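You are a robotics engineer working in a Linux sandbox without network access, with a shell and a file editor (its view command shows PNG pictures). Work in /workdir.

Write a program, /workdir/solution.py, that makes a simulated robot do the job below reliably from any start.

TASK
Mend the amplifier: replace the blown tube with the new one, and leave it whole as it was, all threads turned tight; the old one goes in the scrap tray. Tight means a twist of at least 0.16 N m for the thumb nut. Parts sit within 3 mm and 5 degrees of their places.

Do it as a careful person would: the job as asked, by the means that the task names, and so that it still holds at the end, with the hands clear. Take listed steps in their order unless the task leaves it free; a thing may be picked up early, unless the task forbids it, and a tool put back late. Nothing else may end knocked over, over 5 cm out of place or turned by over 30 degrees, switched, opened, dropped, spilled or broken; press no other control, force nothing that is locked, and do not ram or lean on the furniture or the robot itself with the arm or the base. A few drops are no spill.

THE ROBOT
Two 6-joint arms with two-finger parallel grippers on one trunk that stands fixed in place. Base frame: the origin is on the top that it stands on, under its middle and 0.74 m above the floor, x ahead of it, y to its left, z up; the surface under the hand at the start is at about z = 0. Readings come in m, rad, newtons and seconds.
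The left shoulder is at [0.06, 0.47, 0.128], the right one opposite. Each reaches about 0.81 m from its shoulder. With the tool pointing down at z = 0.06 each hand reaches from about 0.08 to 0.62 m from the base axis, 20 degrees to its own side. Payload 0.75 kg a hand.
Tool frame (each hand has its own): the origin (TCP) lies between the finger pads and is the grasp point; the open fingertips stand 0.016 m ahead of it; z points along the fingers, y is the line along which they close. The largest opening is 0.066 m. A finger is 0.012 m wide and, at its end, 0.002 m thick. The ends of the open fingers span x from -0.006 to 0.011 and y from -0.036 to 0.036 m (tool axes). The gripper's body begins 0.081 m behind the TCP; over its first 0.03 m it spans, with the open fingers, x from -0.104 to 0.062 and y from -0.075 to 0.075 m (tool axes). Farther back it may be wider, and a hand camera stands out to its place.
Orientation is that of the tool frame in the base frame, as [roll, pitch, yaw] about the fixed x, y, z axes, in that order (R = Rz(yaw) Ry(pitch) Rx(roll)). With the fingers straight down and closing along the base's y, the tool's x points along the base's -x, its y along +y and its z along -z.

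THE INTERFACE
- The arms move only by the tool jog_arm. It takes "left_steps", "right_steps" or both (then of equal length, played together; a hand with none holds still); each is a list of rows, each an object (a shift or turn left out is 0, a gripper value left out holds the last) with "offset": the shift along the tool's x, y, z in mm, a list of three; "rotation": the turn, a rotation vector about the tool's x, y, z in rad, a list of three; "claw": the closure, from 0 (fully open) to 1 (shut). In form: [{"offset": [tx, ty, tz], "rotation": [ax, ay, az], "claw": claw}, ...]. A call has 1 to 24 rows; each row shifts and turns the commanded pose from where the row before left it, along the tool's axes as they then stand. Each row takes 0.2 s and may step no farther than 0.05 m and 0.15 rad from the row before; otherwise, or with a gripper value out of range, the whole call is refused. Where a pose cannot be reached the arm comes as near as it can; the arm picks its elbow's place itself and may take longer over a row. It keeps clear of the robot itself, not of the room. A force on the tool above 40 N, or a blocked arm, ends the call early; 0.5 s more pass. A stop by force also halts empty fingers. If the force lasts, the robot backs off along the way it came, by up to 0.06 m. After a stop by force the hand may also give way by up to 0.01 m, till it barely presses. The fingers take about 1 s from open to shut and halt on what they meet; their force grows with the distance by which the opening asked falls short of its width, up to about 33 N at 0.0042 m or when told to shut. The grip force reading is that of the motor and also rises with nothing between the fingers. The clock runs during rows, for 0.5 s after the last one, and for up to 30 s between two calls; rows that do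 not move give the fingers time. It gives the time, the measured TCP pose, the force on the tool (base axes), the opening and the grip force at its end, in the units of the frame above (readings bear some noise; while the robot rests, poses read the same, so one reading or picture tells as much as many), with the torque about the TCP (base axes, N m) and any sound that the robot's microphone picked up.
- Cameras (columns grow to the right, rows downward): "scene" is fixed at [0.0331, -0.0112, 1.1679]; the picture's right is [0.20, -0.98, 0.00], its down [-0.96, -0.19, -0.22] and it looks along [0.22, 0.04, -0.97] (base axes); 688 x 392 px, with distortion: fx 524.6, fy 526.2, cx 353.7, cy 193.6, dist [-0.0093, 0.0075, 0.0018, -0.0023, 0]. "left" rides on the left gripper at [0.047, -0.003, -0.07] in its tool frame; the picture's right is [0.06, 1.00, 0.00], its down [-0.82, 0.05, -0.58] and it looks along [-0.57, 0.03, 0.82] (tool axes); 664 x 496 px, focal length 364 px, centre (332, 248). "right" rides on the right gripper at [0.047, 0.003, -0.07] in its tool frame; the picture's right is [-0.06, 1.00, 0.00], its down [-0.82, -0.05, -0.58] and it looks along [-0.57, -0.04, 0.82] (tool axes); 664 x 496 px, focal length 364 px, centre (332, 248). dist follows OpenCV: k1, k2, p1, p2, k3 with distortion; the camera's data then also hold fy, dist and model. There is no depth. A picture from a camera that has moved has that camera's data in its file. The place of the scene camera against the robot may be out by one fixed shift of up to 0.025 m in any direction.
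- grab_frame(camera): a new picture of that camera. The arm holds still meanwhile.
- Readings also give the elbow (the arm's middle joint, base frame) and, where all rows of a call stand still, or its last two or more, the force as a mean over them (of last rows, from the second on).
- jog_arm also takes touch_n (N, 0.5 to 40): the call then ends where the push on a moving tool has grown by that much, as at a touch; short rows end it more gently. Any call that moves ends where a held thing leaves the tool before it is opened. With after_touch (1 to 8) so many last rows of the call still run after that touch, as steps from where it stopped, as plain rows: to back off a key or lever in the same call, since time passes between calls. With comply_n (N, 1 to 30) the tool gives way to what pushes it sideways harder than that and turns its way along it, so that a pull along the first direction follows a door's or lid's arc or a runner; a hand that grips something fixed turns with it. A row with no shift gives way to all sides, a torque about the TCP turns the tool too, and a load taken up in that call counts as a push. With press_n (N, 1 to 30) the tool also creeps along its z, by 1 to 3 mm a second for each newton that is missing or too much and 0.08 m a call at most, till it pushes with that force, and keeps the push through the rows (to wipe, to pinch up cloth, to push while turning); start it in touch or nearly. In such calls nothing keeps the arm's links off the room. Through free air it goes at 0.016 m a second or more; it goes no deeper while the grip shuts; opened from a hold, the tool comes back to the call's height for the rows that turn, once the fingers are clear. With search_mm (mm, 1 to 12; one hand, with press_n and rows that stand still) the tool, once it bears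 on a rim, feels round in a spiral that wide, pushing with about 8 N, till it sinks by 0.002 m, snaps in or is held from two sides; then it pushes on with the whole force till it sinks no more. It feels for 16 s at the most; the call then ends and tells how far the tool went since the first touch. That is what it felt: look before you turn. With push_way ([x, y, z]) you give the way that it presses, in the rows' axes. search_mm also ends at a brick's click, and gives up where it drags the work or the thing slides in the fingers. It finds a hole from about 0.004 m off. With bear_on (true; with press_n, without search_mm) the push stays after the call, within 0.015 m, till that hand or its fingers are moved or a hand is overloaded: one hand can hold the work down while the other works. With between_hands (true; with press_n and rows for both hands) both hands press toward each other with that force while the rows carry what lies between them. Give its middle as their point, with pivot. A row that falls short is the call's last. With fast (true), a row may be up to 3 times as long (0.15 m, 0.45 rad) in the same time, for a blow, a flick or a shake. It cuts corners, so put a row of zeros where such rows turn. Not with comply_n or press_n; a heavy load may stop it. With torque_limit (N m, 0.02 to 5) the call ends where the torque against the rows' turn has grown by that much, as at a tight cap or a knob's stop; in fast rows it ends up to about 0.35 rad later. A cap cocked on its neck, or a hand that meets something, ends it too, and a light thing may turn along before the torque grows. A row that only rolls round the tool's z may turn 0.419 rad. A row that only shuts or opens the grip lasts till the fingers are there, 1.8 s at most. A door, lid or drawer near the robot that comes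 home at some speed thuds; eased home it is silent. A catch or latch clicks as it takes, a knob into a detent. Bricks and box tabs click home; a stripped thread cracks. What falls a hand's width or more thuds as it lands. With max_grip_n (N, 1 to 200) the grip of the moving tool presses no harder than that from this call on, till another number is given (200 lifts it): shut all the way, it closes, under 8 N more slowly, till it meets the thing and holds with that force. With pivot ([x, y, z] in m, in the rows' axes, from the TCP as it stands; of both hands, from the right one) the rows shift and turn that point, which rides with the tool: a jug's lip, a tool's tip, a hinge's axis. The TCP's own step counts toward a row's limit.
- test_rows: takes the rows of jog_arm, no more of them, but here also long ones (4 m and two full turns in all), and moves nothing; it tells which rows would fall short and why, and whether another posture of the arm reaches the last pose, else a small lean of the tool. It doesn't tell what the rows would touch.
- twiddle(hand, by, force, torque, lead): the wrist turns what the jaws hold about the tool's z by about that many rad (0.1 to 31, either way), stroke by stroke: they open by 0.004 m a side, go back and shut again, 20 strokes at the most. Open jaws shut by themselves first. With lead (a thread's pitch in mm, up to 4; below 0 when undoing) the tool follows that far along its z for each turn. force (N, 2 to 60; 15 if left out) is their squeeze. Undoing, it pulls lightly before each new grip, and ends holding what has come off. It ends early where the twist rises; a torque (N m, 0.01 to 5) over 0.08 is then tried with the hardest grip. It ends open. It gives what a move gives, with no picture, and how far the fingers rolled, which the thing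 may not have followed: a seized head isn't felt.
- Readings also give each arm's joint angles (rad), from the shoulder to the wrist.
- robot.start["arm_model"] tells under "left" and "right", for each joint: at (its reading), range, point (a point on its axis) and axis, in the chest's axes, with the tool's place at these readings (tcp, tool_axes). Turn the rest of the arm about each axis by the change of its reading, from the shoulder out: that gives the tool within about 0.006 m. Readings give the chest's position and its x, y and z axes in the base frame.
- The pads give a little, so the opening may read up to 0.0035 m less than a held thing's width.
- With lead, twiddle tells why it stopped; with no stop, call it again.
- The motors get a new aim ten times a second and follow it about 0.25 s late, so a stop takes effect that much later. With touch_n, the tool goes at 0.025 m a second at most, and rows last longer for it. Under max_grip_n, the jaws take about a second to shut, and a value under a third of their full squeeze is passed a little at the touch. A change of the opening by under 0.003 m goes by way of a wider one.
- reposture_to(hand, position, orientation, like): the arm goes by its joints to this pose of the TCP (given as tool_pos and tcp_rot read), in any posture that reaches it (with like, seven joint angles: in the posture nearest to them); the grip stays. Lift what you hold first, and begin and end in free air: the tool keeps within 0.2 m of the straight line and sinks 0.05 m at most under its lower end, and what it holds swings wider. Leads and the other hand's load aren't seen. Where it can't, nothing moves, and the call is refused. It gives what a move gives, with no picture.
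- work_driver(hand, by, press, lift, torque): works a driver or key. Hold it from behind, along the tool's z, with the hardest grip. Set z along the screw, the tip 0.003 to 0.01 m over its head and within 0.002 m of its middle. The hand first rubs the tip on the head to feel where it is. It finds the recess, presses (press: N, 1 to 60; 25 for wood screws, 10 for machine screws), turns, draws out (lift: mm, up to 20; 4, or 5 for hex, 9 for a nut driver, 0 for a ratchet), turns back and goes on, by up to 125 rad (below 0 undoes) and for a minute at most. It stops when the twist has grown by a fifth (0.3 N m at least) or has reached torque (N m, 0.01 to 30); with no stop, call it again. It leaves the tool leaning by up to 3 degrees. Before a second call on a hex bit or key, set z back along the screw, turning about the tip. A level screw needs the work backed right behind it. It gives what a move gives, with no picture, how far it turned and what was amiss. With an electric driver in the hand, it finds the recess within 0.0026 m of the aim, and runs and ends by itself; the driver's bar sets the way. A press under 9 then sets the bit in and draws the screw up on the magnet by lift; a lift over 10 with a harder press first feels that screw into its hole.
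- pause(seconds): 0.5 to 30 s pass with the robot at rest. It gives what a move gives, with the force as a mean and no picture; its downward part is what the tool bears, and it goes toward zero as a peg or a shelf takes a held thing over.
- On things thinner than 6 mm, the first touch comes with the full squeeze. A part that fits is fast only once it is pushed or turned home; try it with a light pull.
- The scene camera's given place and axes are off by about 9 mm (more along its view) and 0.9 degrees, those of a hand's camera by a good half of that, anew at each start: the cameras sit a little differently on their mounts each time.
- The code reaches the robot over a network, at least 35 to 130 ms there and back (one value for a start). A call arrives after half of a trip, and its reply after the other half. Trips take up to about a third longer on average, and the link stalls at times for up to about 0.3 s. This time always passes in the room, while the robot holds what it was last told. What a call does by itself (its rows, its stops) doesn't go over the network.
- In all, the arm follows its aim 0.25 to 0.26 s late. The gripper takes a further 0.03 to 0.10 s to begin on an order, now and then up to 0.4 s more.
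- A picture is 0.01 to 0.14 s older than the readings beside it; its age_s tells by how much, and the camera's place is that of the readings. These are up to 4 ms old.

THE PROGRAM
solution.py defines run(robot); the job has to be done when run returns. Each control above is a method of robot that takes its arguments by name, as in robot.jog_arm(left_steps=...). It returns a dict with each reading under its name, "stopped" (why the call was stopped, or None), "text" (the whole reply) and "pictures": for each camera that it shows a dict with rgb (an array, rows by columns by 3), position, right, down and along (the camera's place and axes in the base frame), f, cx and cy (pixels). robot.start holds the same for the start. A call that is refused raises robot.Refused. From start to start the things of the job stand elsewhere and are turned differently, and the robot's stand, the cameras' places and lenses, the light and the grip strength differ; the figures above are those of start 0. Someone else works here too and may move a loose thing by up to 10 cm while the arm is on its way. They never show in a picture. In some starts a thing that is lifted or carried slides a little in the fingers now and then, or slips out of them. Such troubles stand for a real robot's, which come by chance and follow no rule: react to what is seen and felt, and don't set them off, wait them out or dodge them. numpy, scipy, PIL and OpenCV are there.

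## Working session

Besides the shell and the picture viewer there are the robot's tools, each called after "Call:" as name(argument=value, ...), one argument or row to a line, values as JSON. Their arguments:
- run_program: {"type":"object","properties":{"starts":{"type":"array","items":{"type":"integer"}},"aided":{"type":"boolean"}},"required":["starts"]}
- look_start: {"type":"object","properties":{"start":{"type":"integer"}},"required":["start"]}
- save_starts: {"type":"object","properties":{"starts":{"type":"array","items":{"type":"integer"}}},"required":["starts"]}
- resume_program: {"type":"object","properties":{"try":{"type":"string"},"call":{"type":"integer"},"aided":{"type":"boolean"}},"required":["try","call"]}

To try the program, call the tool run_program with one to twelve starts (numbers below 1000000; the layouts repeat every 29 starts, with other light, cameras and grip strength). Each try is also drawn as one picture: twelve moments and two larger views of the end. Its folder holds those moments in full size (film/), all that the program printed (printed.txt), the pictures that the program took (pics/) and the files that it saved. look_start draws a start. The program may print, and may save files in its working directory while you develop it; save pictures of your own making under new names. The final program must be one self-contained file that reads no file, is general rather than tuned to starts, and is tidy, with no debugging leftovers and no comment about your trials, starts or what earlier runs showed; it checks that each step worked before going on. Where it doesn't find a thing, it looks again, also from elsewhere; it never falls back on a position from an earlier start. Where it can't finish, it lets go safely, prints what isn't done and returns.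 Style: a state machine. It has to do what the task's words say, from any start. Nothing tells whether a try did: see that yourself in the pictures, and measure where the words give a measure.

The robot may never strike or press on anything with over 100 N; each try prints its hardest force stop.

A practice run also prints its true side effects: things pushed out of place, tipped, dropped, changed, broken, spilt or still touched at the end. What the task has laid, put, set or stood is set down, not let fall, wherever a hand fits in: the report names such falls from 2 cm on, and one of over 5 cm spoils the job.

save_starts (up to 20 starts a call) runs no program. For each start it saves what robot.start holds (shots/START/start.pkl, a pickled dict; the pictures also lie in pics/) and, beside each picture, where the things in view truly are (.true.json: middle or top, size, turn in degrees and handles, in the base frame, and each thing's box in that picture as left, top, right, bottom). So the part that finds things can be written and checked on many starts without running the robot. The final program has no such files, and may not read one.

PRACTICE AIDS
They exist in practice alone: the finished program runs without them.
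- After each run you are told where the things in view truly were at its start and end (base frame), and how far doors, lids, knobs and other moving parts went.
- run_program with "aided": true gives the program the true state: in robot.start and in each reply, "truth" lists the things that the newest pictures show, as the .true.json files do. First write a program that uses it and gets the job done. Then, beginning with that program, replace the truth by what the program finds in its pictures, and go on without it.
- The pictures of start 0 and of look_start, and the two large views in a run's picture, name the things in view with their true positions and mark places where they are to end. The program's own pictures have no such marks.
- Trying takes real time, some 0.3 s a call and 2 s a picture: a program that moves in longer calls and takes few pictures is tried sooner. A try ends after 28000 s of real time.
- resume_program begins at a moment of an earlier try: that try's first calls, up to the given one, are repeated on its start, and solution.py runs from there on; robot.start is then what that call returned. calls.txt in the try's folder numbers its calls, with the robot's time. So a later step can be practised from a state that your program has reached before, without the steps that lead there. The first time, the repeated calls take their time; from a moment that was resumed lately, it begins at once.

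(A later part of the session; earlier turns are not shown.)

```bash
cd /workdir; mkdir -p tools view; cat > tools/summ.py <<'E'
import json,glob,pickle,numpy as np,cv2,sys
ss=sorted(int(p.split('/')[1]) for p in glob.glob('shots/*'))
for s in ss:
    t=json.load(open(f'shots/{s}/pics/000_scene.true.json'))['things']
    d=pickle.load(open(f'shots/{s}/start.pkl','rb'))
    print(s,'L',d['left_tool_pos'],'R',d['right_tool_pos'],'cam',d['pictures']['scene']['position'],d['pictures']['scene']['rgb'].shape,d['pictures']['left']['rgb'].shape,d['pictures']['left']['f'], d['chest position'],d['arm_model']['left']['point'][1])
    oth=set()
    for x in t:
        if any(k in x['name'] for k in ('tube','thumb','scrap','amplifier')):
            print('   ',x['name'],x.get('centre',x.get('top')),x['size'],x['yaw'],x.get('tilt'))
        else: oth.add(x['name'])
    print('    other',oth)
E
python3 tools/summ.py
```

```text
0 L [0.301, 0.4698, 0.3359] R [0.3062, -0.2857, 0.3391] cam [ 0.0331 -0.0112  1.1679] (392, 688, 3) (496, 664, 3) 363.6 [-0.0001, -0.0001, 0.128] [0.06, 0.47, 0.0]
    tube cage [0.297, -0.13, 0.123] [0.28, 0.058, 0.131] -90.0 0
    new tube [0.092, 0.037, 0.043] [0.032, 0.032, 0.086] -19.0 0
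    thumb nut [0.297, -0.004, 0.068] [0.025, 0.025, 0.015] -90.0 0
    thumb nut [0.297, -0.256, 0.068] [0.025, 0.025, 0.015] -90.0 0
    scrap tray inside [0.392, 0.105, 0.004] [0.08, 0.13] -90.0 None
    tube amplifier [0.331, -0.13, 0.062] [0.3, 0.173, 0.124] -90.0 0
    amplifier leaflet [0.624, -0.275, 0.133] [0.42, 0.193, 0.265] -89.0 0
    other {'tuner washer', 'bass neck', 'tuner nut', 'peg board', 'bass neck leaflet', 'bass tuner'}
1 L [0.3003, 0.4698, 0.3338] R [0.2883, -0.2046, 0.3389] cam [-0.1974 -0.1906  0.9443] (392, 688, 3) (496, 664, 3) 363.6 [0.0, -0.0, 0.1278] [0.06, 0.47, 0.0]
    tube cage [0.247, -0.08, 0.123] [0.28, 0.058, 0.131] -90.0 0
    rectifier tube [0.247, -0.136, 0.102] [0.032, 0.032, 0.086] -90.0 0
    new tube [0.081, 0.067, 0.043] [0.032, 0.032, 0.086] 156.0 0
    thumb nut [0.247, 0.046, 0.068] [0.025, 0.025, 0.015] -90.0 0
    thumb nut [0.247, -0.206, 0.068] [0.025, 0.025, 0.015] -90.0 0
    blown tube [0.247, -0.08, 0.102] [0.032, 0.032, 0.086] -90.0 0
    scrap tray inside [0.342, 0.155, 0.004] [0.08, 0.13] -90.0 None
    tube amplifier [0.281, -0.08, 0.062] [0.3, 0.173, 0.124] -90.0 0
    amplifier leaflet [0.526, -0.144, 0.133] [0.42, 0.193, 0.265] -100.0 0
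    other {'tuner washer', 'bass neck', 'tuner nut', 'peg board', 'bass tuner'}
2 L [0.3005, 0.4701, 0.3349] R [0.2656, -0.1137, 0.3383] cam [-0.301  -0.3901  0.6985] (392, 688, 3) (496, 664, 3) 363.6 [0.0001, -0.0, 0.128] [0.06, 0.47, 0.0]
    tube cage [0.247, -0.08, 0.123] [0.28, 0.058, 0.131] -90.0 0
    rectifier tube [0.247, -0.136, 0.102] [0.032, 0.032, 0.086] -90.0 0
    new tube [0.111, 0.224, 0.043] [0.032, 0.032, 0.086] 0.0 0
    thumb nut [0.247, 0.046, 0.068] [0.025, 0.025, 0.015] -90.0 0
    thumb nut [0.247, -0.206, 0.068] [0.025, 0.025, 0.015] -90.0 0
    blown tube [0.247, -0.08, 0.102] [0.032, 0.032, 0.086] -90.0 0
    scrap tray inside [0.342, 0.155, 0.004] [0.08, 0.13] -90.0 None
    tube amplifier [0.281, -0.08, 0.062] [0.3, 0.173, 0.124] -90.0 0
    amplifier leaflet [0.542, -0.081, 0.133] [0.42, 0.193, 0.265] -94.0 0
    other {'tuner washer', 'bass neck', 'tuner nut', 'bass neck leaflet', 'peg board'}
3 L [0.3006, 0.4705, 0.335] R [0.2897, -0.3021, 0.3391] cam [-0.0928 -0.4073  0.8918] (392, 688, 3) (496, 664, 3) 363.6 [-0.0001, -0.0001, 0.1281] [0.06, 0.47, 0.0]
    tube cage [0.197, -0.13, 0.123] [0.28, 0.058, 0.131] -90.0 0
    rectifier tube [0.197, -0.186, 0.102] [0.032, 0.032, 0.086] -90.0 0
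    new tube [0.069, -0.143, 0.043] [0.032, 0.032, 0.086] -70.0 0
    thumb nut [0.197, -0.004, 0.068] [0.025, 0.025, 0.015] -90.0 0
    thumb nut [0.197, -0.256, 0.068] [0.025, 0.025, 0.015] -90.0 0
    blown tube [0.197, -0.13, 0.102] [0.032, 0.032, 0.086] -90.0 0
    scrap tray inside [0.292, 0.105, 0.004] [0.08, 0.13] -90.0 None
    tube amplifier [0.231, -0.13, 0.062] [0.3, 0.173, 0.124] -90.0 0
    other {'tuner washer', 'bass neck', 'tuner nut', 'bass neck leaflet', 'peg board', 'bass tuner'}
4 L [0.2713, 0.0989, 0.3384] R [0.2957, -0.194, 0.3386] cam [-0.3012  0.7458  0.8783] (392, 688, 3) (496, 664, 3) 363.6 [-0.0, -0.0002, 0.1279] [0.06, 0.47, 0.0]
    tube cage [0.247, -0.08, 0.123] [0.28, 0.058, 0.131] -90.0 0
    rectifier tube [0.247, -0.136, 0.102] [0.032, 0.032, 0.086] -90.0 0
    new tube [0.091, 0.033, 0.016] [0.032, 0.032, 0.086] -6.0 92
    thumb nut [0.247, 0.046, 0.068] [0.025, 0.025, 0.015] -90.0 0
    thumb nut [0.247, -0.206, 0.068] [0.025, 0.025, 0.015] -90.0 0
    blown tube [0.247, -0.08, 0.102] [0.032, 0.032, 0.086] -90.0 0
    scrap tray inside [0.342, 0.155, 0.004] [0.08, 0.13] -90.0 None
    tube amplifier [0.281, -0.08, 0.062] [0.3, 0.173, 0.124] -90.0 0
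    scrap tray [0.342, 0.155, 0.016] [0.09, 0.14, 0.032] -90.0 0
    tube rest [0.11, 0.133, 0.01] [0.07, 0.06, 0.02] -96.0 0
    amplifier leaflet [0.53, -0.051, 0.133] [0.42, 0.193, 0.265] -88.0 0
    other set()
5 L [0.3007, 0.4699, 0.3346] R [0.2708, -0.319, 0.3394] cam [-0.2124 -0.4561  0.936 ] (392, 688, 3) (496, 664, 3) 363.6 [0.0001, -0.0001, 0.1279] [0.06, 0.47, 0.0]
    tube cage [0.297, -0.23, 0.123] [0.28, 0.058, 0.131] -90.0 0
    rectifier tube [0.297, -0.286, 0.102] [0.032, 0.032, 0.086] -90.0 0
    new tube [0.031, -0.108, 0.043] [0.032, 0.032, 0.086] 119.0 0
    thumb nut [0.297, -0.104, 0.068] [0.025, 0.025, 0.015] -90.0 0
    thumb nut [0.297, -0.356, 0.068] [0.025, 0.025, 0.015] -90.0 0
    blown tube [0.297, -0.23, 0.102] [0.032, 0.032, 0.086] -90.0 0
    scrap tray inside [0.392, 0.005, 0.004] [0.08, 0.13] -90.0 None
    tube amplifier [0.331, -0.23, 0.062] [0.3, 0.173, 0.124] -90.0 0
    other {'tuner washer', 'bass neck', 'tuner nut', 'peg board', 'bass tuner'}
6 L [0.2643, 0.1166, 0.3385] R [0.2598, -0.1258, 0.3384] cam [-0.2667  0.4774  0.7179] (392, 688, 3) (496, 664, 3) 363.6 [-0.0002, 0.0001, 0.128] [0.06, 0.47, 0.0]
    tube cage [0.247, -0.08, 0.123] [0.28, 0.058, 0.131] -90.0 0
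    rectifier tube [0.247, -0.136, 0.102] [0.032, 0.032, 0.086] -90.0 0
    new tube [0.115, 0.267, 0.043] [0.032, 0.032, 0.086] -148.0 0
    thumb nut [0.247, 0.046, 0.068] [0.025, 0.025, 0.015] -90.0 0
    thumb nut [0.247, -0.206, 0.068] [0.025, 0.025, 0.015] -90.0 0
    blown tube [0.247, -0.08, 0.102] [0.032, 0.032, 0.086] -90.0 0
    scrap tray inside [0.342, 0.155, 0.004] [0.08, 0.13] -90.0 None
    tube amplifier [0.281, -0.08, 0.062] [0.3, 0.173, 0.124] -90.0 0
    tube rest [0.197, 0.145, 0.01] [0.07, 0.06, 0.02] -90.0 0
    scrap tray [0.342, 0.155, 0.016] [0.09, 0.14, 0.032] -90.0 0
    amplifier leaflet [0.537, -0.194, 0.133] [0.42, 0.193, 0.265] -91.0 0
    other set()
7 L [0.3006, 0.4699, 0.3347] R [0.2848, -0.2094, 0.3388] cam [-0.0569  0.1083  1.0594] (392, 688, 3) (496, 664, 3) 363.6 [-0.0, -0.0001, 0.1281] [0.06, 0.47, 0.0]
    tube cage [0.247, -0.13, 0.123] [0.28, 0.058, 0.131] -90.0 0
    new tube [0.299, 0.203, 0.043] [0.032, 0.032, 0.086] -5.0 0
    thumb nut [0.247, -0.004, 0.068] [0.025, 0.025, 0.015] -90.0 0
    thumb nut [0.247, -0.256, 0.068] [0.025, 0.025, 0.015] -90.0 0
    blown tube [0.247, -0.13, 0.102] [0.032, 0.032, 0.086] -90.0 0
    scrap tray inside [0.342, 0.105, 0.004] [0.08, 0.13] -90.0 None
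    tube amplifier [0.281, -0.13, 0.062] [0.3, 0.173, 0.124] -90.0 0
    amplifier leaflet [0.536, -0.081, 0.133] [0.42, 0.193, 0.265] -87.0 0
    other {'tuner washer', 'bass neck', 'tuner nut', 'peg board', 'bass neck leaflet', 'bass tuner'}
8 L [0.301, 0.4699, 0.3328] R [0.2548, -0.1351, 0.3385] cam [-0.2112 -0.157   1.3903] (392, 688, 3) (496, 664, 3) 363.6 [0.0, 0.0001, 0.1278] [0.06, 0.47, 0.0]
    tube cage [0.247, -0.08, 0.123] [0.28, 0.058, 0.131] -90.0 0
    new tube [0.178, 0.004, 0.039] [0.032, 0.032, 0.086] -54.0 33
    thumb nut [0.247, 0.046, 0.068] [0.025, 0.025, 0.015] -90.0 0
    thumb nut [0.247, -0.206, 0.068] [0.025, 0.025, 0.015] -90.0 0
    scrap tray inside [0.342, 0.155, 0.004] [0.08, 0.13] -90.0 None
    tube amplifier [0.281, -0.08, 0.062] [0.3, 0.173, 0.124] -90.0 0
    amplifier leaflet [0.53, -0.137, 0.133] [0.42, 0.193, 0.265] -83.0 0
    tube rest [0.122, 0.031, 0.01] [0.07, 0.06, 0.02] -99.0 0
    other {'tuner washer', 'bass neck', 'tuner nut', 'bass neck leaflet', 'peg board', 'bass tuner'}
9 L [0.3007, 0.4697, 0.3346] R [0.3064, -0.1756, 0.3387] cam [-0.6544 -0.5035  1.0149] (392, 688, 3) (496, 664, 3) 363.6 [-0.0001, -0.0, 0.1279] [0.06, 0.47, 0.0]
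    tube cage [0.147, -0.08, 0.123] [0.28, 0.058, 0.131] -90.0 0
    rectifier tube [0.147, -0.136, 0.102] [0.032, 0.032, 0.086] -90.0 0
    new tube [0.137, 0.238, 0.043] [0.032, 0.032, 0.086] -156.0 0
    thumb nut [0.147, 0.046, 0.068] [0.025, 0.025, 0.015] -90.0 0
    thumb nut [0.147, -0.206, 0.068] [0.025, 0.025, 0.015] -90.0 0
    blown tube [0.147, -0.08, 0.102] [0.032, 0.032, 0.086] -90.0 0
    scrap tray inside [0.242, 0.155, 0.004] [0.08, 0.13] -90.0 None
    amplifier leaflet [0.443, -0.205, 0.133] [0.42, 0.193, 0.265] -101.0 0
    tube amplifier [0.181, -0.08, 0.062] [0.3, 0.173, 0.124] -90.0 0
    other {'tuner washer', 'bass neck', 'tuner nut', 'peg board', 'bass neck leaflet'}
10 L [0.3008, 0.4704, 0.3372] R [0.3041, -0.1816, 0.3388] cam [-0.3641  0.5929  0.8151] (392, 688, 3) (496, 664, 3) 363.6 [-0.0, 0.0001, 0.128] [0.06, 0.47, 0.0]
    tube cage [0.147, -0.08, 0.123] [0.28, 0.058, 0.131] -90.0 0
    rectifier tube [0.147, -0.136, 0.102] [0.032, 0.032, 0.086] -90.0 0
    new tube [0.021, 0.188, 0.043] [0.032, 0.032, 0.086] 137.0 0
    thumb nut [0.147, 0.046, 0.068] [0.025, 0.025, 0.015] -90.0 0
    thumb nut [0.147, -0.206, 0.068] [0.025, 0.025, 0.015] -90.0 0
    blown tube [0.147, -0.08, 0.102] [0.032, 0.032, 0.086] -90.0 0
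    scrap tray inside [0.242, 0.155, 0.004] [0.08, 0.13] -90.0 None
    amplifier leaflet [0.465, -0.177, 0.133] [0.42, 0.193, 0.265] -87.0 0
    tube amplifier [0.181, -0.08, 0.062] [0.3, 0.173, 0.124] -90.0 0
    other {'tuner washer', 'bass neck', 'tuner nut', 'peg board', 'bass neck leaflet'}
11 L [0.3007, 0.4701, 0.3359] R [0.2901, -0.3028, 0.3396] cam [-0.4186  0.5997  0.5764] (392, 688, 3) (496, 664, 3) 363.6 [-0.0, 0.0001, 0.1279] [0.06, 0.47, 0.0]
    tube cage [0.297, -0.23, 0.123] [0.28, 0.058, 0.131] -90.0 0
    rectifier tube [0.297, -0.286, 0.102] [0.032, 0.032, 0.086] -90.0 0
    new tube [0.082, -0.095, 0.043] [0.032, 0.032, 0.086] 48.0 0
    thumb nut [0.297, -0.104, 0.068] [0.025, 0.025, 0.015] -90.0 0
    thumb nut [0.297, -0.356, 0.068] [0.025, 0.025, 0.015] -90.0 0
    blown tube [0.297, -0.23, 0.102] [0.032, 0.032, 0.086] -90.0 0
    scrap tray inside [0.392, 0.005, 0.004] [0.08, 0.13] -90.0 None
    tube amplifier [0.331, -0.23, 0.062] [0.3, 0.173, 0.124] -90.0 0
    other {'tuner washer', 'bass neck', 'tuner nut', 'peg board', 'bass tuner'}
12 L [0.3008, 0.4699, 0.3354] R [0.299, -0.2929, 0.3397] cam [-0.3167  0.4376  0.9464] (392, 688, 3) (496, 664, 3) 363.6 [-0.0002, -0.0, 0.128] [0.06, 0.47, 0.0]
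    tube cage [0.197, -0.13, 0.123] [0.28, 0.058, 0.131] -90.0 0
    rectifier tube [0.197, -0.186, 0.102] [0.032, 0.032, 0.086] -90.0 0
    new tube [0.01, 0.151, 0.043] [0.032, 0.032, 0.086] 141.0 0
    thumb nut [0.197, -0.004, 0.068] [0.025, 0.025, 0.015] -90.0 0
    thumb nut [0.197, -0.256, 0.068] [0.025, 0.025, 0.015] -90.0 0
    blown tube [0.197, -0.13, 0.102] [0.032, 0.032, 0.086] -90.0 0
    scrap tray inside [0.292, 0.105, 0.004] [0.08, 0.13] -90.0 None
    amplifier leaflet [0.477, -0.255, 0.133] [0.42, 0.193, 0.265] -86.0 0
    tube amplifier [0.231, -0.13, 0.062] [0.3, 0.173, 0.124] -90.0 0
    other {'bass neck', 'tuner nut', 'bass neck leaflet', 'peg board', 'bass tuner'}
13 L [0.3008, 0.4699, 0.3359] R [0.2502, -0.3858, 0.3403] cam [-0.3029 -0.5247  0.7578] (392, 688, 3) (496, 664, 3) 363.6 [0.0002, -0.0001, 0.1281] [0.06, 0.47, 0.0]
    tube cage [0.147, -0.18, 0.123] [0.28, 0.058, 0.131] -90.0 0
    rectifier tube [0.147, -0.236, 0.102] [0.032, 0.032, 0.086] -90.0 0
    new tube [0.119, 0.187, 0.043] [0.032, 0.032, 0.086] -25.0 0
    thumb nut [0.147, -0.054, 0.068] [0.025, 0.025, 0.015] -90.0 0
    thumb nut [0.147, -0.306, 0.068] [0.025, 0.025, 0.015] -90.0 0
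    blown tube [0.147, -0.18, 0.102] [0.032, 0.032, 0.086] -90.0 0
    scrap tray inside [0.242, 0.055, 0.004] [0.08, 0.13] -90.0 None
    tube amplifier [0.181, -0.18, 0.062] [0.3, 0.173, 0.124] -90.0 0
    other {'tuner washer', 'bass neck', 'tuner nut', 'peg board', 'bass neck leaflet', 'bass tuner'}
14 L [0.3004, 0.4698, 0.3346] R [0.2933, -0.1973, 0.3392] cam [-0.1365  0.4428  1.0125] (392, 688, 3) (496, 664, 3) 363.6 [-0.0001, 0.0001, 0.128] [0.06, 0.47, 0.0]
    tube cage [0.247, -0.08, 0.123] [0.28, 0.058, 0.131] -90.0 0
    rectifier tube [0.247, -0.136, 0.102] [0.032, 0.032, 0.086] -90.0 0
    new tube [0.137, -0.112, 0.043] [0.032, 0.032, 0.086] 132.0 0
    thumb nut [0.247, 0.046, 0.068] [0.025, 0.025, 0.015] -90.0 0
    thumb nut [0.247, -0.206, 0.068] [0.025, 0.025, 0.015] -90.0 0
    blown tube [0.247, -0.08, 0.102] [0.032, 0.032, 0.086] -90.0 0
    scrap tray inside [0.342, 0.155, 0.004] [0.08, 0.13] -90.0 None
    tube amplifier [0.281, -0.08, 0.062] [0.3, 0.173, 0.124] -90.0 0
    amplifier leaflet [0.553, -0.249, 0.133] [0.42, 0.193, 0.265] -91.0 0
    other {'tuner washer', 'bass neck', 'tuner nut', 'peg board', 'bass tuner'}
15 L [0.2736, 0.0936, 0.3383] R [0.2626, -0.119, 0.3386] cam [-0.0777 -0.0079  0.6164] (392, 688, 3) (496, 664, 3) 363.6 [0.0, 0.0, 0.128] [0.06, 0.47, 0.0]
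    tube cage [0.247, -0.08, 0.123] [0.28, 0.058, 0.131] -90.0 0
    rectifier tube [0.247, -0.136, 0.102] [0.032, 0.032, 0.086] -90.0 0
    new tube [0.136, 0.22, 0.043] [0.032, 0.032, 0.086] -58.0 0
    thumb nut [0.247, 0.046, 0.068] [0.025, 0.025, 0.015] -90.0 0
    thumb nut [0.247, -0.206, 0.068] [0.025, 0.025, 0.015] -90.0 0
    blown tube [0.247, -0.08, 0.102] [0.032, 0.032, 0.086] -90.0 0
    scrap tray inside [0.342, 0.155, 0.004] [0.08, 0.13] -90.0 None
    tube amplifier [0.281, -0.08, 0.062] [0.3, 0.173, 0.124] -90.0 0
    tube rest [0.197, 0.145, 0.01] [0.07, 0.06, 0.02] -90.0 0
    scrap tray [0.342, 0.155, 0.016] [0.09, 0.14, 0.032] -90.0 0
    amplifier leaflet [0.541, -0.191, 0.133] [0.42, 0.193, 0.265] -83.0 0
    other set()
16 L [0.3005, 0.4698, 0.3365] R [0.2841, -0.3079, 0.3396] cam [-0.2681  0.4651  0.9713] (392, 688, 3) (496, 664, 3) 363.6 [-0.0002, -0.0001, 0.1281] [0.06, 0.47, 0.0]
    tube cage [0.197, -0.18, 0.123] [0.28, 0.058, 0.131] -90.0 0
    rectifier tube [0.197, -0.236, 0.102] [0.032, 0.032, 0.086] -90.0 0
    new tube [0.132, 0.146, 0.043] [0.032, 0.032, 0.086] 164.0 0
    thumb nut [0.197, -0.054, 0.068] [0.025, 0.025, 0.015] -90.0 0
    thumb nut [0.197, -0.306, 0.068] [0.025, 0.025, 0.015] -90.0 0
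    blown tube [0.197, -0.18, 0.102] [0.032, 0.032, 0.086] -90.0 0
    scrap tray inside [0.292, 0.055, 0.004] [0.08, 0.13] -90.0 None
    tube amplifier [0.231, -0.18, 0.062] [0.3, 0.173, 0.124] -90.0 0
    amplifier leaflet [0.511, -0.302, 0.133] [0.42, 0.193, 0.265] -84.0 0
    other {'tuner washer', 'bass neck', 'tuner nut', 'bass neck leaflet', 'peg board'}
17 L [0.2692, 0.1051, 0.3382] R [0.2987, -0.1897, 0.339] cam [-0.3875  0.5941  0.401 ] (392, 688, 3) (496, 664, 3) 363.6 [-0.0, 0.0001, 0.1281] [0.06, 0.47, 0.0]
    tube cage [0.147, -0.08, 0.123] [0.28, 0.058, 0.131] -90.0 0
    rectifier tube [0.147, -0.136, 0.102] [0.032, 0.032, 0.086] -90.0 0
    new tube [0.197, 0.253, 0.043] [0.032, 0.032, 0.086] -21.0 0
    thumb nut [0.147, 0.046, 0.068] [0.025, 0.025, 0.015] -90.0 0
    thumb nut [0.147, -0.206, 0.068] [0.025, 0.025, 0.015] -90.0 0
    blown tube [0.147, -0.08, 0.102] [0.032, 0.032, 0.086] -90.0 0
    scrap tray inside [0.242, 0.155, 0.004] [0.08, 0.13] -90.0 None
    tube amplifier [0.181, -0.08, 0.062] [0.3, 0.173, 0.124] -90.0 0
    scrap tray [0.242, 0.155, 0.016] [0.09, 0.14, 0.032] -90.0 0
    amplifier leaflet [0.466, -0.028, 0.133] [0.42, 0.193, 0.265] -88.0 0
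    tube rest [0.097, 0.145, 0.01] [0.07, 0.06, 0.02] -90.0 0
    other set()
18 L [0.2736, 0.0927, 0.3383] R [0.2914, -0.1989, 0.3393] cam [-0.3588 -0.6545  1.1429] (392, 688, 3) (496, 664, 3) 363.6 [0.0002, 0.0, 0.1282] [0.06, 0.47, 0.0]
    tube cage [0.147, -0.08, 0.123] [0.28, 0.058, 0.131] -90.0 0
    new tube [0.096, 0.257, 0.015] [0.032, 0.032, 0.086] 176.0 92
    thumb nut [0.147, 0.046, 0.068] [0.025, 0.025, 0.015] -90.0 0
    thumb nut [0.147, -0.206, 0.068] [0.025, 0.025, 0.015] -90.0 0
    blown tube [0.147, -0.08, 0.102] [0.032, 0.032, 0.086] -90.0 0
    scrap tray inside [0.242, 0.155, 0.004] [0.08, 0.13] -90.0 None
    amplifier leaflet [0.442, -0.183, 0.133] [0.42, 0.193, 0.265] -87.0 0
    tube amplifier [0.181, -0.08, 0.062] [0.3, 0.173, 0.124] -90.0 0
    scrap tray [0.242, 0.155, 0.016] [0.09, 0.14, 0.032] -90.0 0
    tube rest [0.064, 0.165, 0.01] [0.07, 0.06, 0.02] -100.0 0
    other set()
19 L [0.3005, 0.4698, 0.3336] R [0.2914, -0.3001, 0.339] cam [6.0000e-04 8.1200e-02 1.1015e+00] (392, 688, 3) (496, 664, 3) 363.6 [-0.0, -0.0001, 0.128] [0.06, 0.47, 0.0]
    tube cage [0.297, -0.13, 0.123] [0.28, 0.058, 0.131] -90.0 0
    new tube [0.101, -0.024, 0.043] [0.032, 0.032, 0.086] -52.0 0
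    thumb nut [0.297, -0.004, 0.068] [0.025, 0.025, 0.015] -90.0 0
    thumb nut [0.297, -0.256, 0.068] [0.025, 0.025, 0.015] -90.0 0
    scrap tray inside [0.392, 0.105, 0.004] [0.08, 0.13] -90.0 None
    tube amplifier [0.331, -0.13, 0.062] [0.3, 0.173, 0.124] -90.0 0
    amplifier leaflet [0.537, -0.18, 0.133] [0.42, 0.193, 0.265] -92.0 0
    other {'tuner washer', 'bass neck', 'tuner nut', 'peg board', 'bass neck leaflet', 'bass tuner'}
20 L [0.3007, 0.4708, 0.3354] R [0.2869, -0.3047, 0.3396] cam [-0.1134  0.0413  1.1513] (392, 688, 3) (496, 664, 3) 363.6 [0.0, -0.0001, 0.1279] [0.06, 0.47, 0.0]
    tube cage [0.247, -0.18, 0.123] [0.28, 0.058, 0.131] -90.0 0
    rectifier tube [0.247, -0.236, 0.102] [0.032, 0.032, 0.086] -90.0 0
    new tube [0.087, -0.024, 0.043] [0.032, 0.032, 0.086] 45.0 0
    thumb nut [0.247, -0.054, 0.068] [0.025, 0.025, 0.015] -90.0 0
    thumb nut [0.247, -0.306, 0.068] [0.025, 0.025, 0.015] -90.0 0
    blown tube [0.247, -0.18, 0.102] [0.032, 0.032, 0.086] -90.0 0
    scrap tray inside [0.342, 0.055, 0.004] [0.08, 0.13] -90.0 None
    tube amplifier [0.281, -0.18, 0.062] [0.3, 0.173, 0.124] -90.0 0
    amplifier leaflet [0.545, -0.319, 0.133] [0.42, 0.193, 0.265] -90.0 0
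    other {'tuner washer', 'bass neck', 'tuner nut', 'peg board', 'bass tuner'}
21 L [0.3008, 0.4697, 0.3338] R [0.2558, -0.1336, 0.3382] cam [-0.0827  0.1581  1.059 ] (392, 688, 3) (496, 664, 3) 363.6 [0.0001, -0.0, 0.1279] [0.06, 0.47, 0.0]
    tube cage [0.247, -0.08, 0.123] [0.28, 0.058, 0.131] -90.0 0
    rectifier tube [0.247, -0.136, 0.102] [0.032, 0.032, 0.086] -90.0 0
    new tube [0.212, 0.268, 0.043] [0.032, 0.032, 0.086] -105.0 0
    thumb nut [0.247, 0.046, 0.068] [0.025, 0.025, 0.015] -90.0 0
    thumb nut [0.247, -0.206, 0.068] [0.025, 0.025, 0.015] -90.0 0
    blown tube [0.247, -0.08, 0.102] [0.032, 0.032, 0.086] -90.0 0
    scrap tray inside [0.342, 0.155, 0.004] [0.08, 0.13] -90.0 None
    tube amplifier [0.281, -0.08, 0.062] [0.3, 0.173, 0.124] -90.0 0
    amplifier leaflet [0.53, -0.126, 0.133] [0.42, 0.193, 0.265] -97.0 0
    other {'tuner washer', 'bass neck', 'tuner nut', 'peg board', 'bass tuner'}
22 L [0.3007, 0.47, 0.3356] R [0.3047, -0.179, 0.3388] cam [-0.3797  0.5559  0.8271] (392, 688, 3) (496, 664, 3) 363.6 [-0.0001, 0.0, 0.1281] [0.06, 0.47, 0.0]
    tube cage [0.147, -0.08, 0.123] [0.28, 0.058, 0.131] -90.0 0
    rectifier tube [0.147, -0.136, 0.102] [0.032, 0.032, 0.086] -90.0 0
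    new tube [0.095, 0.251, 0.043] [0.032, 0.032, 0.086] 166.0 0
    thumb nut [0.147, 0.046, 0.068] [0.025, 0.025, 0.015] -90.0 0
    thumb nut [0.147, -0.206, 0.068] [0.025, 0.025, 0.015] -90.0 0
    blown tube [0.147, -0.08, 0.102] [0.032, 0.032, 0.086] -90.0 0
    scrap tray inside [0.242, 0.155, 0.004] [0.08, 0.13] -90.0 None
    amplifier leaflet [0.419, -0.138, 0.133] [0.42, 0.193, 0.265] -80.0 0
    tube amplifier [0.181, -0.08, 0.062] [0.3, 0.173, 0.124] -90.0 0
    other {'tuner washer', 'bass neck', 'tuner nut', 'peg board', 'bass neck leaflet'}
23 L [0.3004, 0.4704, 0.3348] R [0.284, -0.364, 0.34] cam [-0.363   0.7433  0.4328] (392, 688, 3) (496, 664, 3) 363.6 [-0.0, 0.0, 0.1282] [0.06, 0.47, 0.0]
    tube cage [0.247, -0.18, 0.123] [0.28, 0.058, 0.131] -90.0 0
    rectifier tube [0.247, -0.236, 0.102] [0.032, 0.032, 0.086] -90.0 0
    new tube [0.122, 0.033, 0.043] [0.032, 0.032, 0.086] 84.0 0
    thumb nut [0.247, -0.054, 0.068] [0.025, 0.025, 0.015] -90.0 0
    thumb nut [0.247, -0.306, 0.068] [0.025, 0.025, 0.015] -90.0 0
    blown tube [0.247, -0.18, 0.102] [0.032, 0.032, 0.086] -90.0 0
    scrap tray inside [0.342, 0.055, 0.004] [0.08, 0.13] -90.0 None
    tube amplifier [0.281, -0.18, 0.062] [0.3, 0.173, 0.124] -90.0 0
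    other {'tuner washer', 'bass neck', 'tuner nut', 'peg board', 'bass tuner'}
24 L [0.2735, 0.0933, 0.3384] R [0.2546, -0.1363, 0.3384] cam [-0.286   0.5288  0.6258] (392, 688, 3) (496, 664, 3) 363.6 [0.0001, -0.0, 0.1281] [0.06, 0.47, 0.0]
    tube cage [0.147, -0.08, 0.123] [0.28, 0.058, 0.131] -90.0 0
    rectifier tube [0.147, -0.136, 0.102] [0.032, 0.032, 0.086] -90.0 0
    new tube [0.06, 0.226, 0.043] [0.032, 0.032, 0.086] -28.0 0
    thumb nut [0.147, 0.046, 0.068] [0.025, 0.025, 0.015] -90.0 0
    thumb nut [0.147, -0.206, 0.068] [0.025, 0.025, 0.015] -90.0 0
    blown tube [0.147, -0.08, 0.102] [0.032, 0.032, 0.086] -90.0 0
    scrap tray inside [0.242, 0.155, 0.004] [0.08, 0.13] -90.0 None
    tube amplifier [0.181, -0.08, 0.062] [0.3, 0.173, 0.124] -90.0 0
    amplifier leaflet [0.445, 0.001, 0.133] [0.42, 0.193, 0.265] -85.0 0
    scrap tray [0.242, 0.155, 0.016] [0.09, 0.14, 0.032] -90.0 0
    tube rest [0.097, 0.145, 0.01] [0.07, 0.06, 0.02] -90.0 0
    other set()
25 L [0.3006, 0.4699, 0.3337] R [0.2911, -0.2001, 0.3391] cam [-0.0817 -0.3806  0.9422] (392, 688, 3) (496, 664, 3) 363.6 [-0.0002, 0.0001, 0.1281] [0.06, 0.47, 0.0]
    tube cage [0.247, -0.08, 0.123] [0.28, 0.058, 0.131] -90.0 0
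    rectifier tube [0.247, -0.136, 0.102] [0.032, 0.032, 0.086] -90.0 0
    new tube [0.097, 0.175, 0.043] [0.032, 0.032, 0.086] 110.0 0
    thumb nut [0.247, 0.046, 0.068] [0.025, 0.025, 0.015] -90.0 0
    thumb nut [0.247, -0.206, 0.068] [0.025, 0.025, 0.015] -90.0 0
    blown tube [0.247, -0.08, 0.102] [0.032, 0.032, 0.086] -90.0 0
    scrap tray inside [0.342, 0.155, 0.004] [0.08, 0.13] -90.0 None
    tube amplifier [0.281, -0.08, 0.062] [0.3, 0.173, 0.124] -90.0 0
    amplifier leaflet [0.571, -0.147, 0.133] [0.42, 0.193, 0.265] -92.0 0
    other {'tuner washer', 'bass neck', 'tuner nut', 'peg board', 'bass tuner'}
26 L [0.3007, 0.4706, 0.3357] R [0.2628, -0.3253, 0.3403] cam [-0.092  -0.5075  0.936 ] (392, 688, 3) (496, 664, 3) 363.6 [-0.0001, -0.0001, 0.128] [0.06, 0.47, 0.0]
    tube cage [0.197, -0.18, 0.123] [0.28, 0.058, 0.131] -90.0 0
    rectifier tube [0.197, -0.236, 0.102] [0.032, 0.032, 0.086] -90.0 0
    new tube [0.287, 0.162, 0.043] [0.032, 0.032, 0.086] 55.0 0
    thumb nut [0.197, -0.054, 0.068] [0.025, 0.025, 0.015] -90.0 0
    thumb nut [0.197, -0.306, 0.068] [0.025, 0.025, 0.015] -90.0 0
    blown tube [0.197, -0.18, 0.102] [0.032, 0.032, 0.086] -90.0 0
    scrap tray inside [0.292, 0.055, 0.004] [0.08, 0.13] -90.0 None
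    tube amplifier [0.231, -0.18, 0.062] [0.3, 0.173, 0.124] -90.0 0
    other {'tuner washer', 'bass neck', 'tuner nut', 'bass neck leaflet', 'peg board', 'bass tuner'}
27 L [0.3003, 0.4702, 0.3343] R [0.2992, -0.1872, 0.3387] cam [-0.1762 -0.3606  0.8713] (392, 688, 3) (496, 664, 3) 363.6 [-0.0, 0.0, 0.1279] [0.06, 0.47, 0.0]
    tube cage [0.247, -0.08, 0.123] [0.28, 0.058, 0.131] -90.0 0
    rectifier tube [0.247, -0.136, 0.102] [0.032, 0.032, 0.086] -90.0 0
    new tube [0.112, 0.212, 0.016] [0.032, 0.032, 0.086] 154.0 92
    thumb nut [0.247, 0.046, 0.068] [0.025, 0.025, 0.015] -90.0 0
    thumb nut [0.247, -0.206, 0.068] [0.025, 0.025, 0.015] -90.0 0
    blown tube [0.247, -0.08, 0.102] [0.032, 0.032, 0.086] -90.0 0
    scrap tray inside [0.342, 0.155, 0.004] [0.08, 0.13] -90.0 None
    tube amplifier [0.281, -0.08, 0.062] [0.3, 0.173, 0.124] -90.0 0
    amplifier leaflet [0.563, -0.121, 0.133] [0.42, 0.193, 0.265] -94.0 0
    other {'tuner washer', 'bass neck', 'tuner nut', 'bass neck leaflet', 'peg board'}
28 L [0.3007, 0.4703, 0.3373] R [0.2551, -0.1356, 0.3383] cam [-0.3506 -0.6676  1.0937] (392, 688, 3) (496, 664, 3) 363.6 [-0.0, 0.0001, 0.128] [0.06, 0.47, 0.0]
    tube cage [0.247, -0.08, 0.123] [0.28, 0.058, 0.131] -90.0 0
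    rectifier tube [0.247, -0.136, 0.102] [0.032, 0.032, 0.086] -90.0 0
    new tube [0.039, 0.163, 0.043] [0.032, 0.032, 0.086] 93.0 0
    thumb nut [0.247, 0.046, 0.068] [0.025, 0.025, 0.015] -90.0 0
    thumb nut [0.247, -0.206, 0.068] [0.025, 0.025, 0.015] -90.0 0
    blown tube [0.247, -0.08, 0.102] [0.032, 0.032, 0.086] -90.0 0
    scrap tray inside [0.342, 0.155, 0.004] [0.08, 0.13] -90.0 None
    tube amplifier [0.281, -0.08, 0.062] [0.3, 0.173, 0.124] -90.0 0
    amplifier leaflet [0.545, -0.175, 0.133] [0.42, 0.193, 0.265] -87.0 0
    other {'tuner washer', 'bass neck', 'tuner nut', 'bass neck leaflet', 'peg board'}
```

```bash
cd /workdir; cat > tools/mont.py <<'E'
import cv2,sys,numpy as np
def mont(files,out,cols=3,scale=1.0,labels=None):
    ims=[cv2.imread(f) if isinstance(f,str) else f for f in files]
    ims=[cv2.resize(i,None,fx=scale,fy=scale,interpolation=cv2.INTER_AREA if scale<1 else cv2.INTER_CUBIC) for i in ims]
    h=max(i.shape[0] for i in ims);w=max(i.shape[1] for i in ims)
    rows=(len(ims)+cols-1)//cols
    M=np.zeros((rows*h,cols*w,3),np.uint8)
    for k,i in enumerate(ims):
        i=i.copy()
        lab=labels[k] if labels else (files[k][-28:] if isinstance(files[k],str) else str(k))
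        cv2.putText(i,str(lab),(3,14),0,0.45,(0,255,255),1)
        M[k//cols*h:k//cols*h+i.shape[0],k%cols*w:k%cols*w+i.shape[1]]=i
    cv2.imwrite(out,M)
if __name__=='__main__':
    mont(sys.argv[4:],sys.argv[1],int(sys.argv[2]),float(sys.argv[3]))
E
python3 tools/mont.py view/a.png 3 1 $(for i in 0 1 2 3 4 5 6 7 8 9 10 11 12 13 14; do echo shots/$i/pics/000_scene.png; done)
python3 tools/mont.py view/b.png 3 1 $(for i in 15 16 17 18 19 20 21 22 23 24 25 26 27 28; do echo shots/$i/pics/000_scene.png; done)
```

```text
(no output)
```

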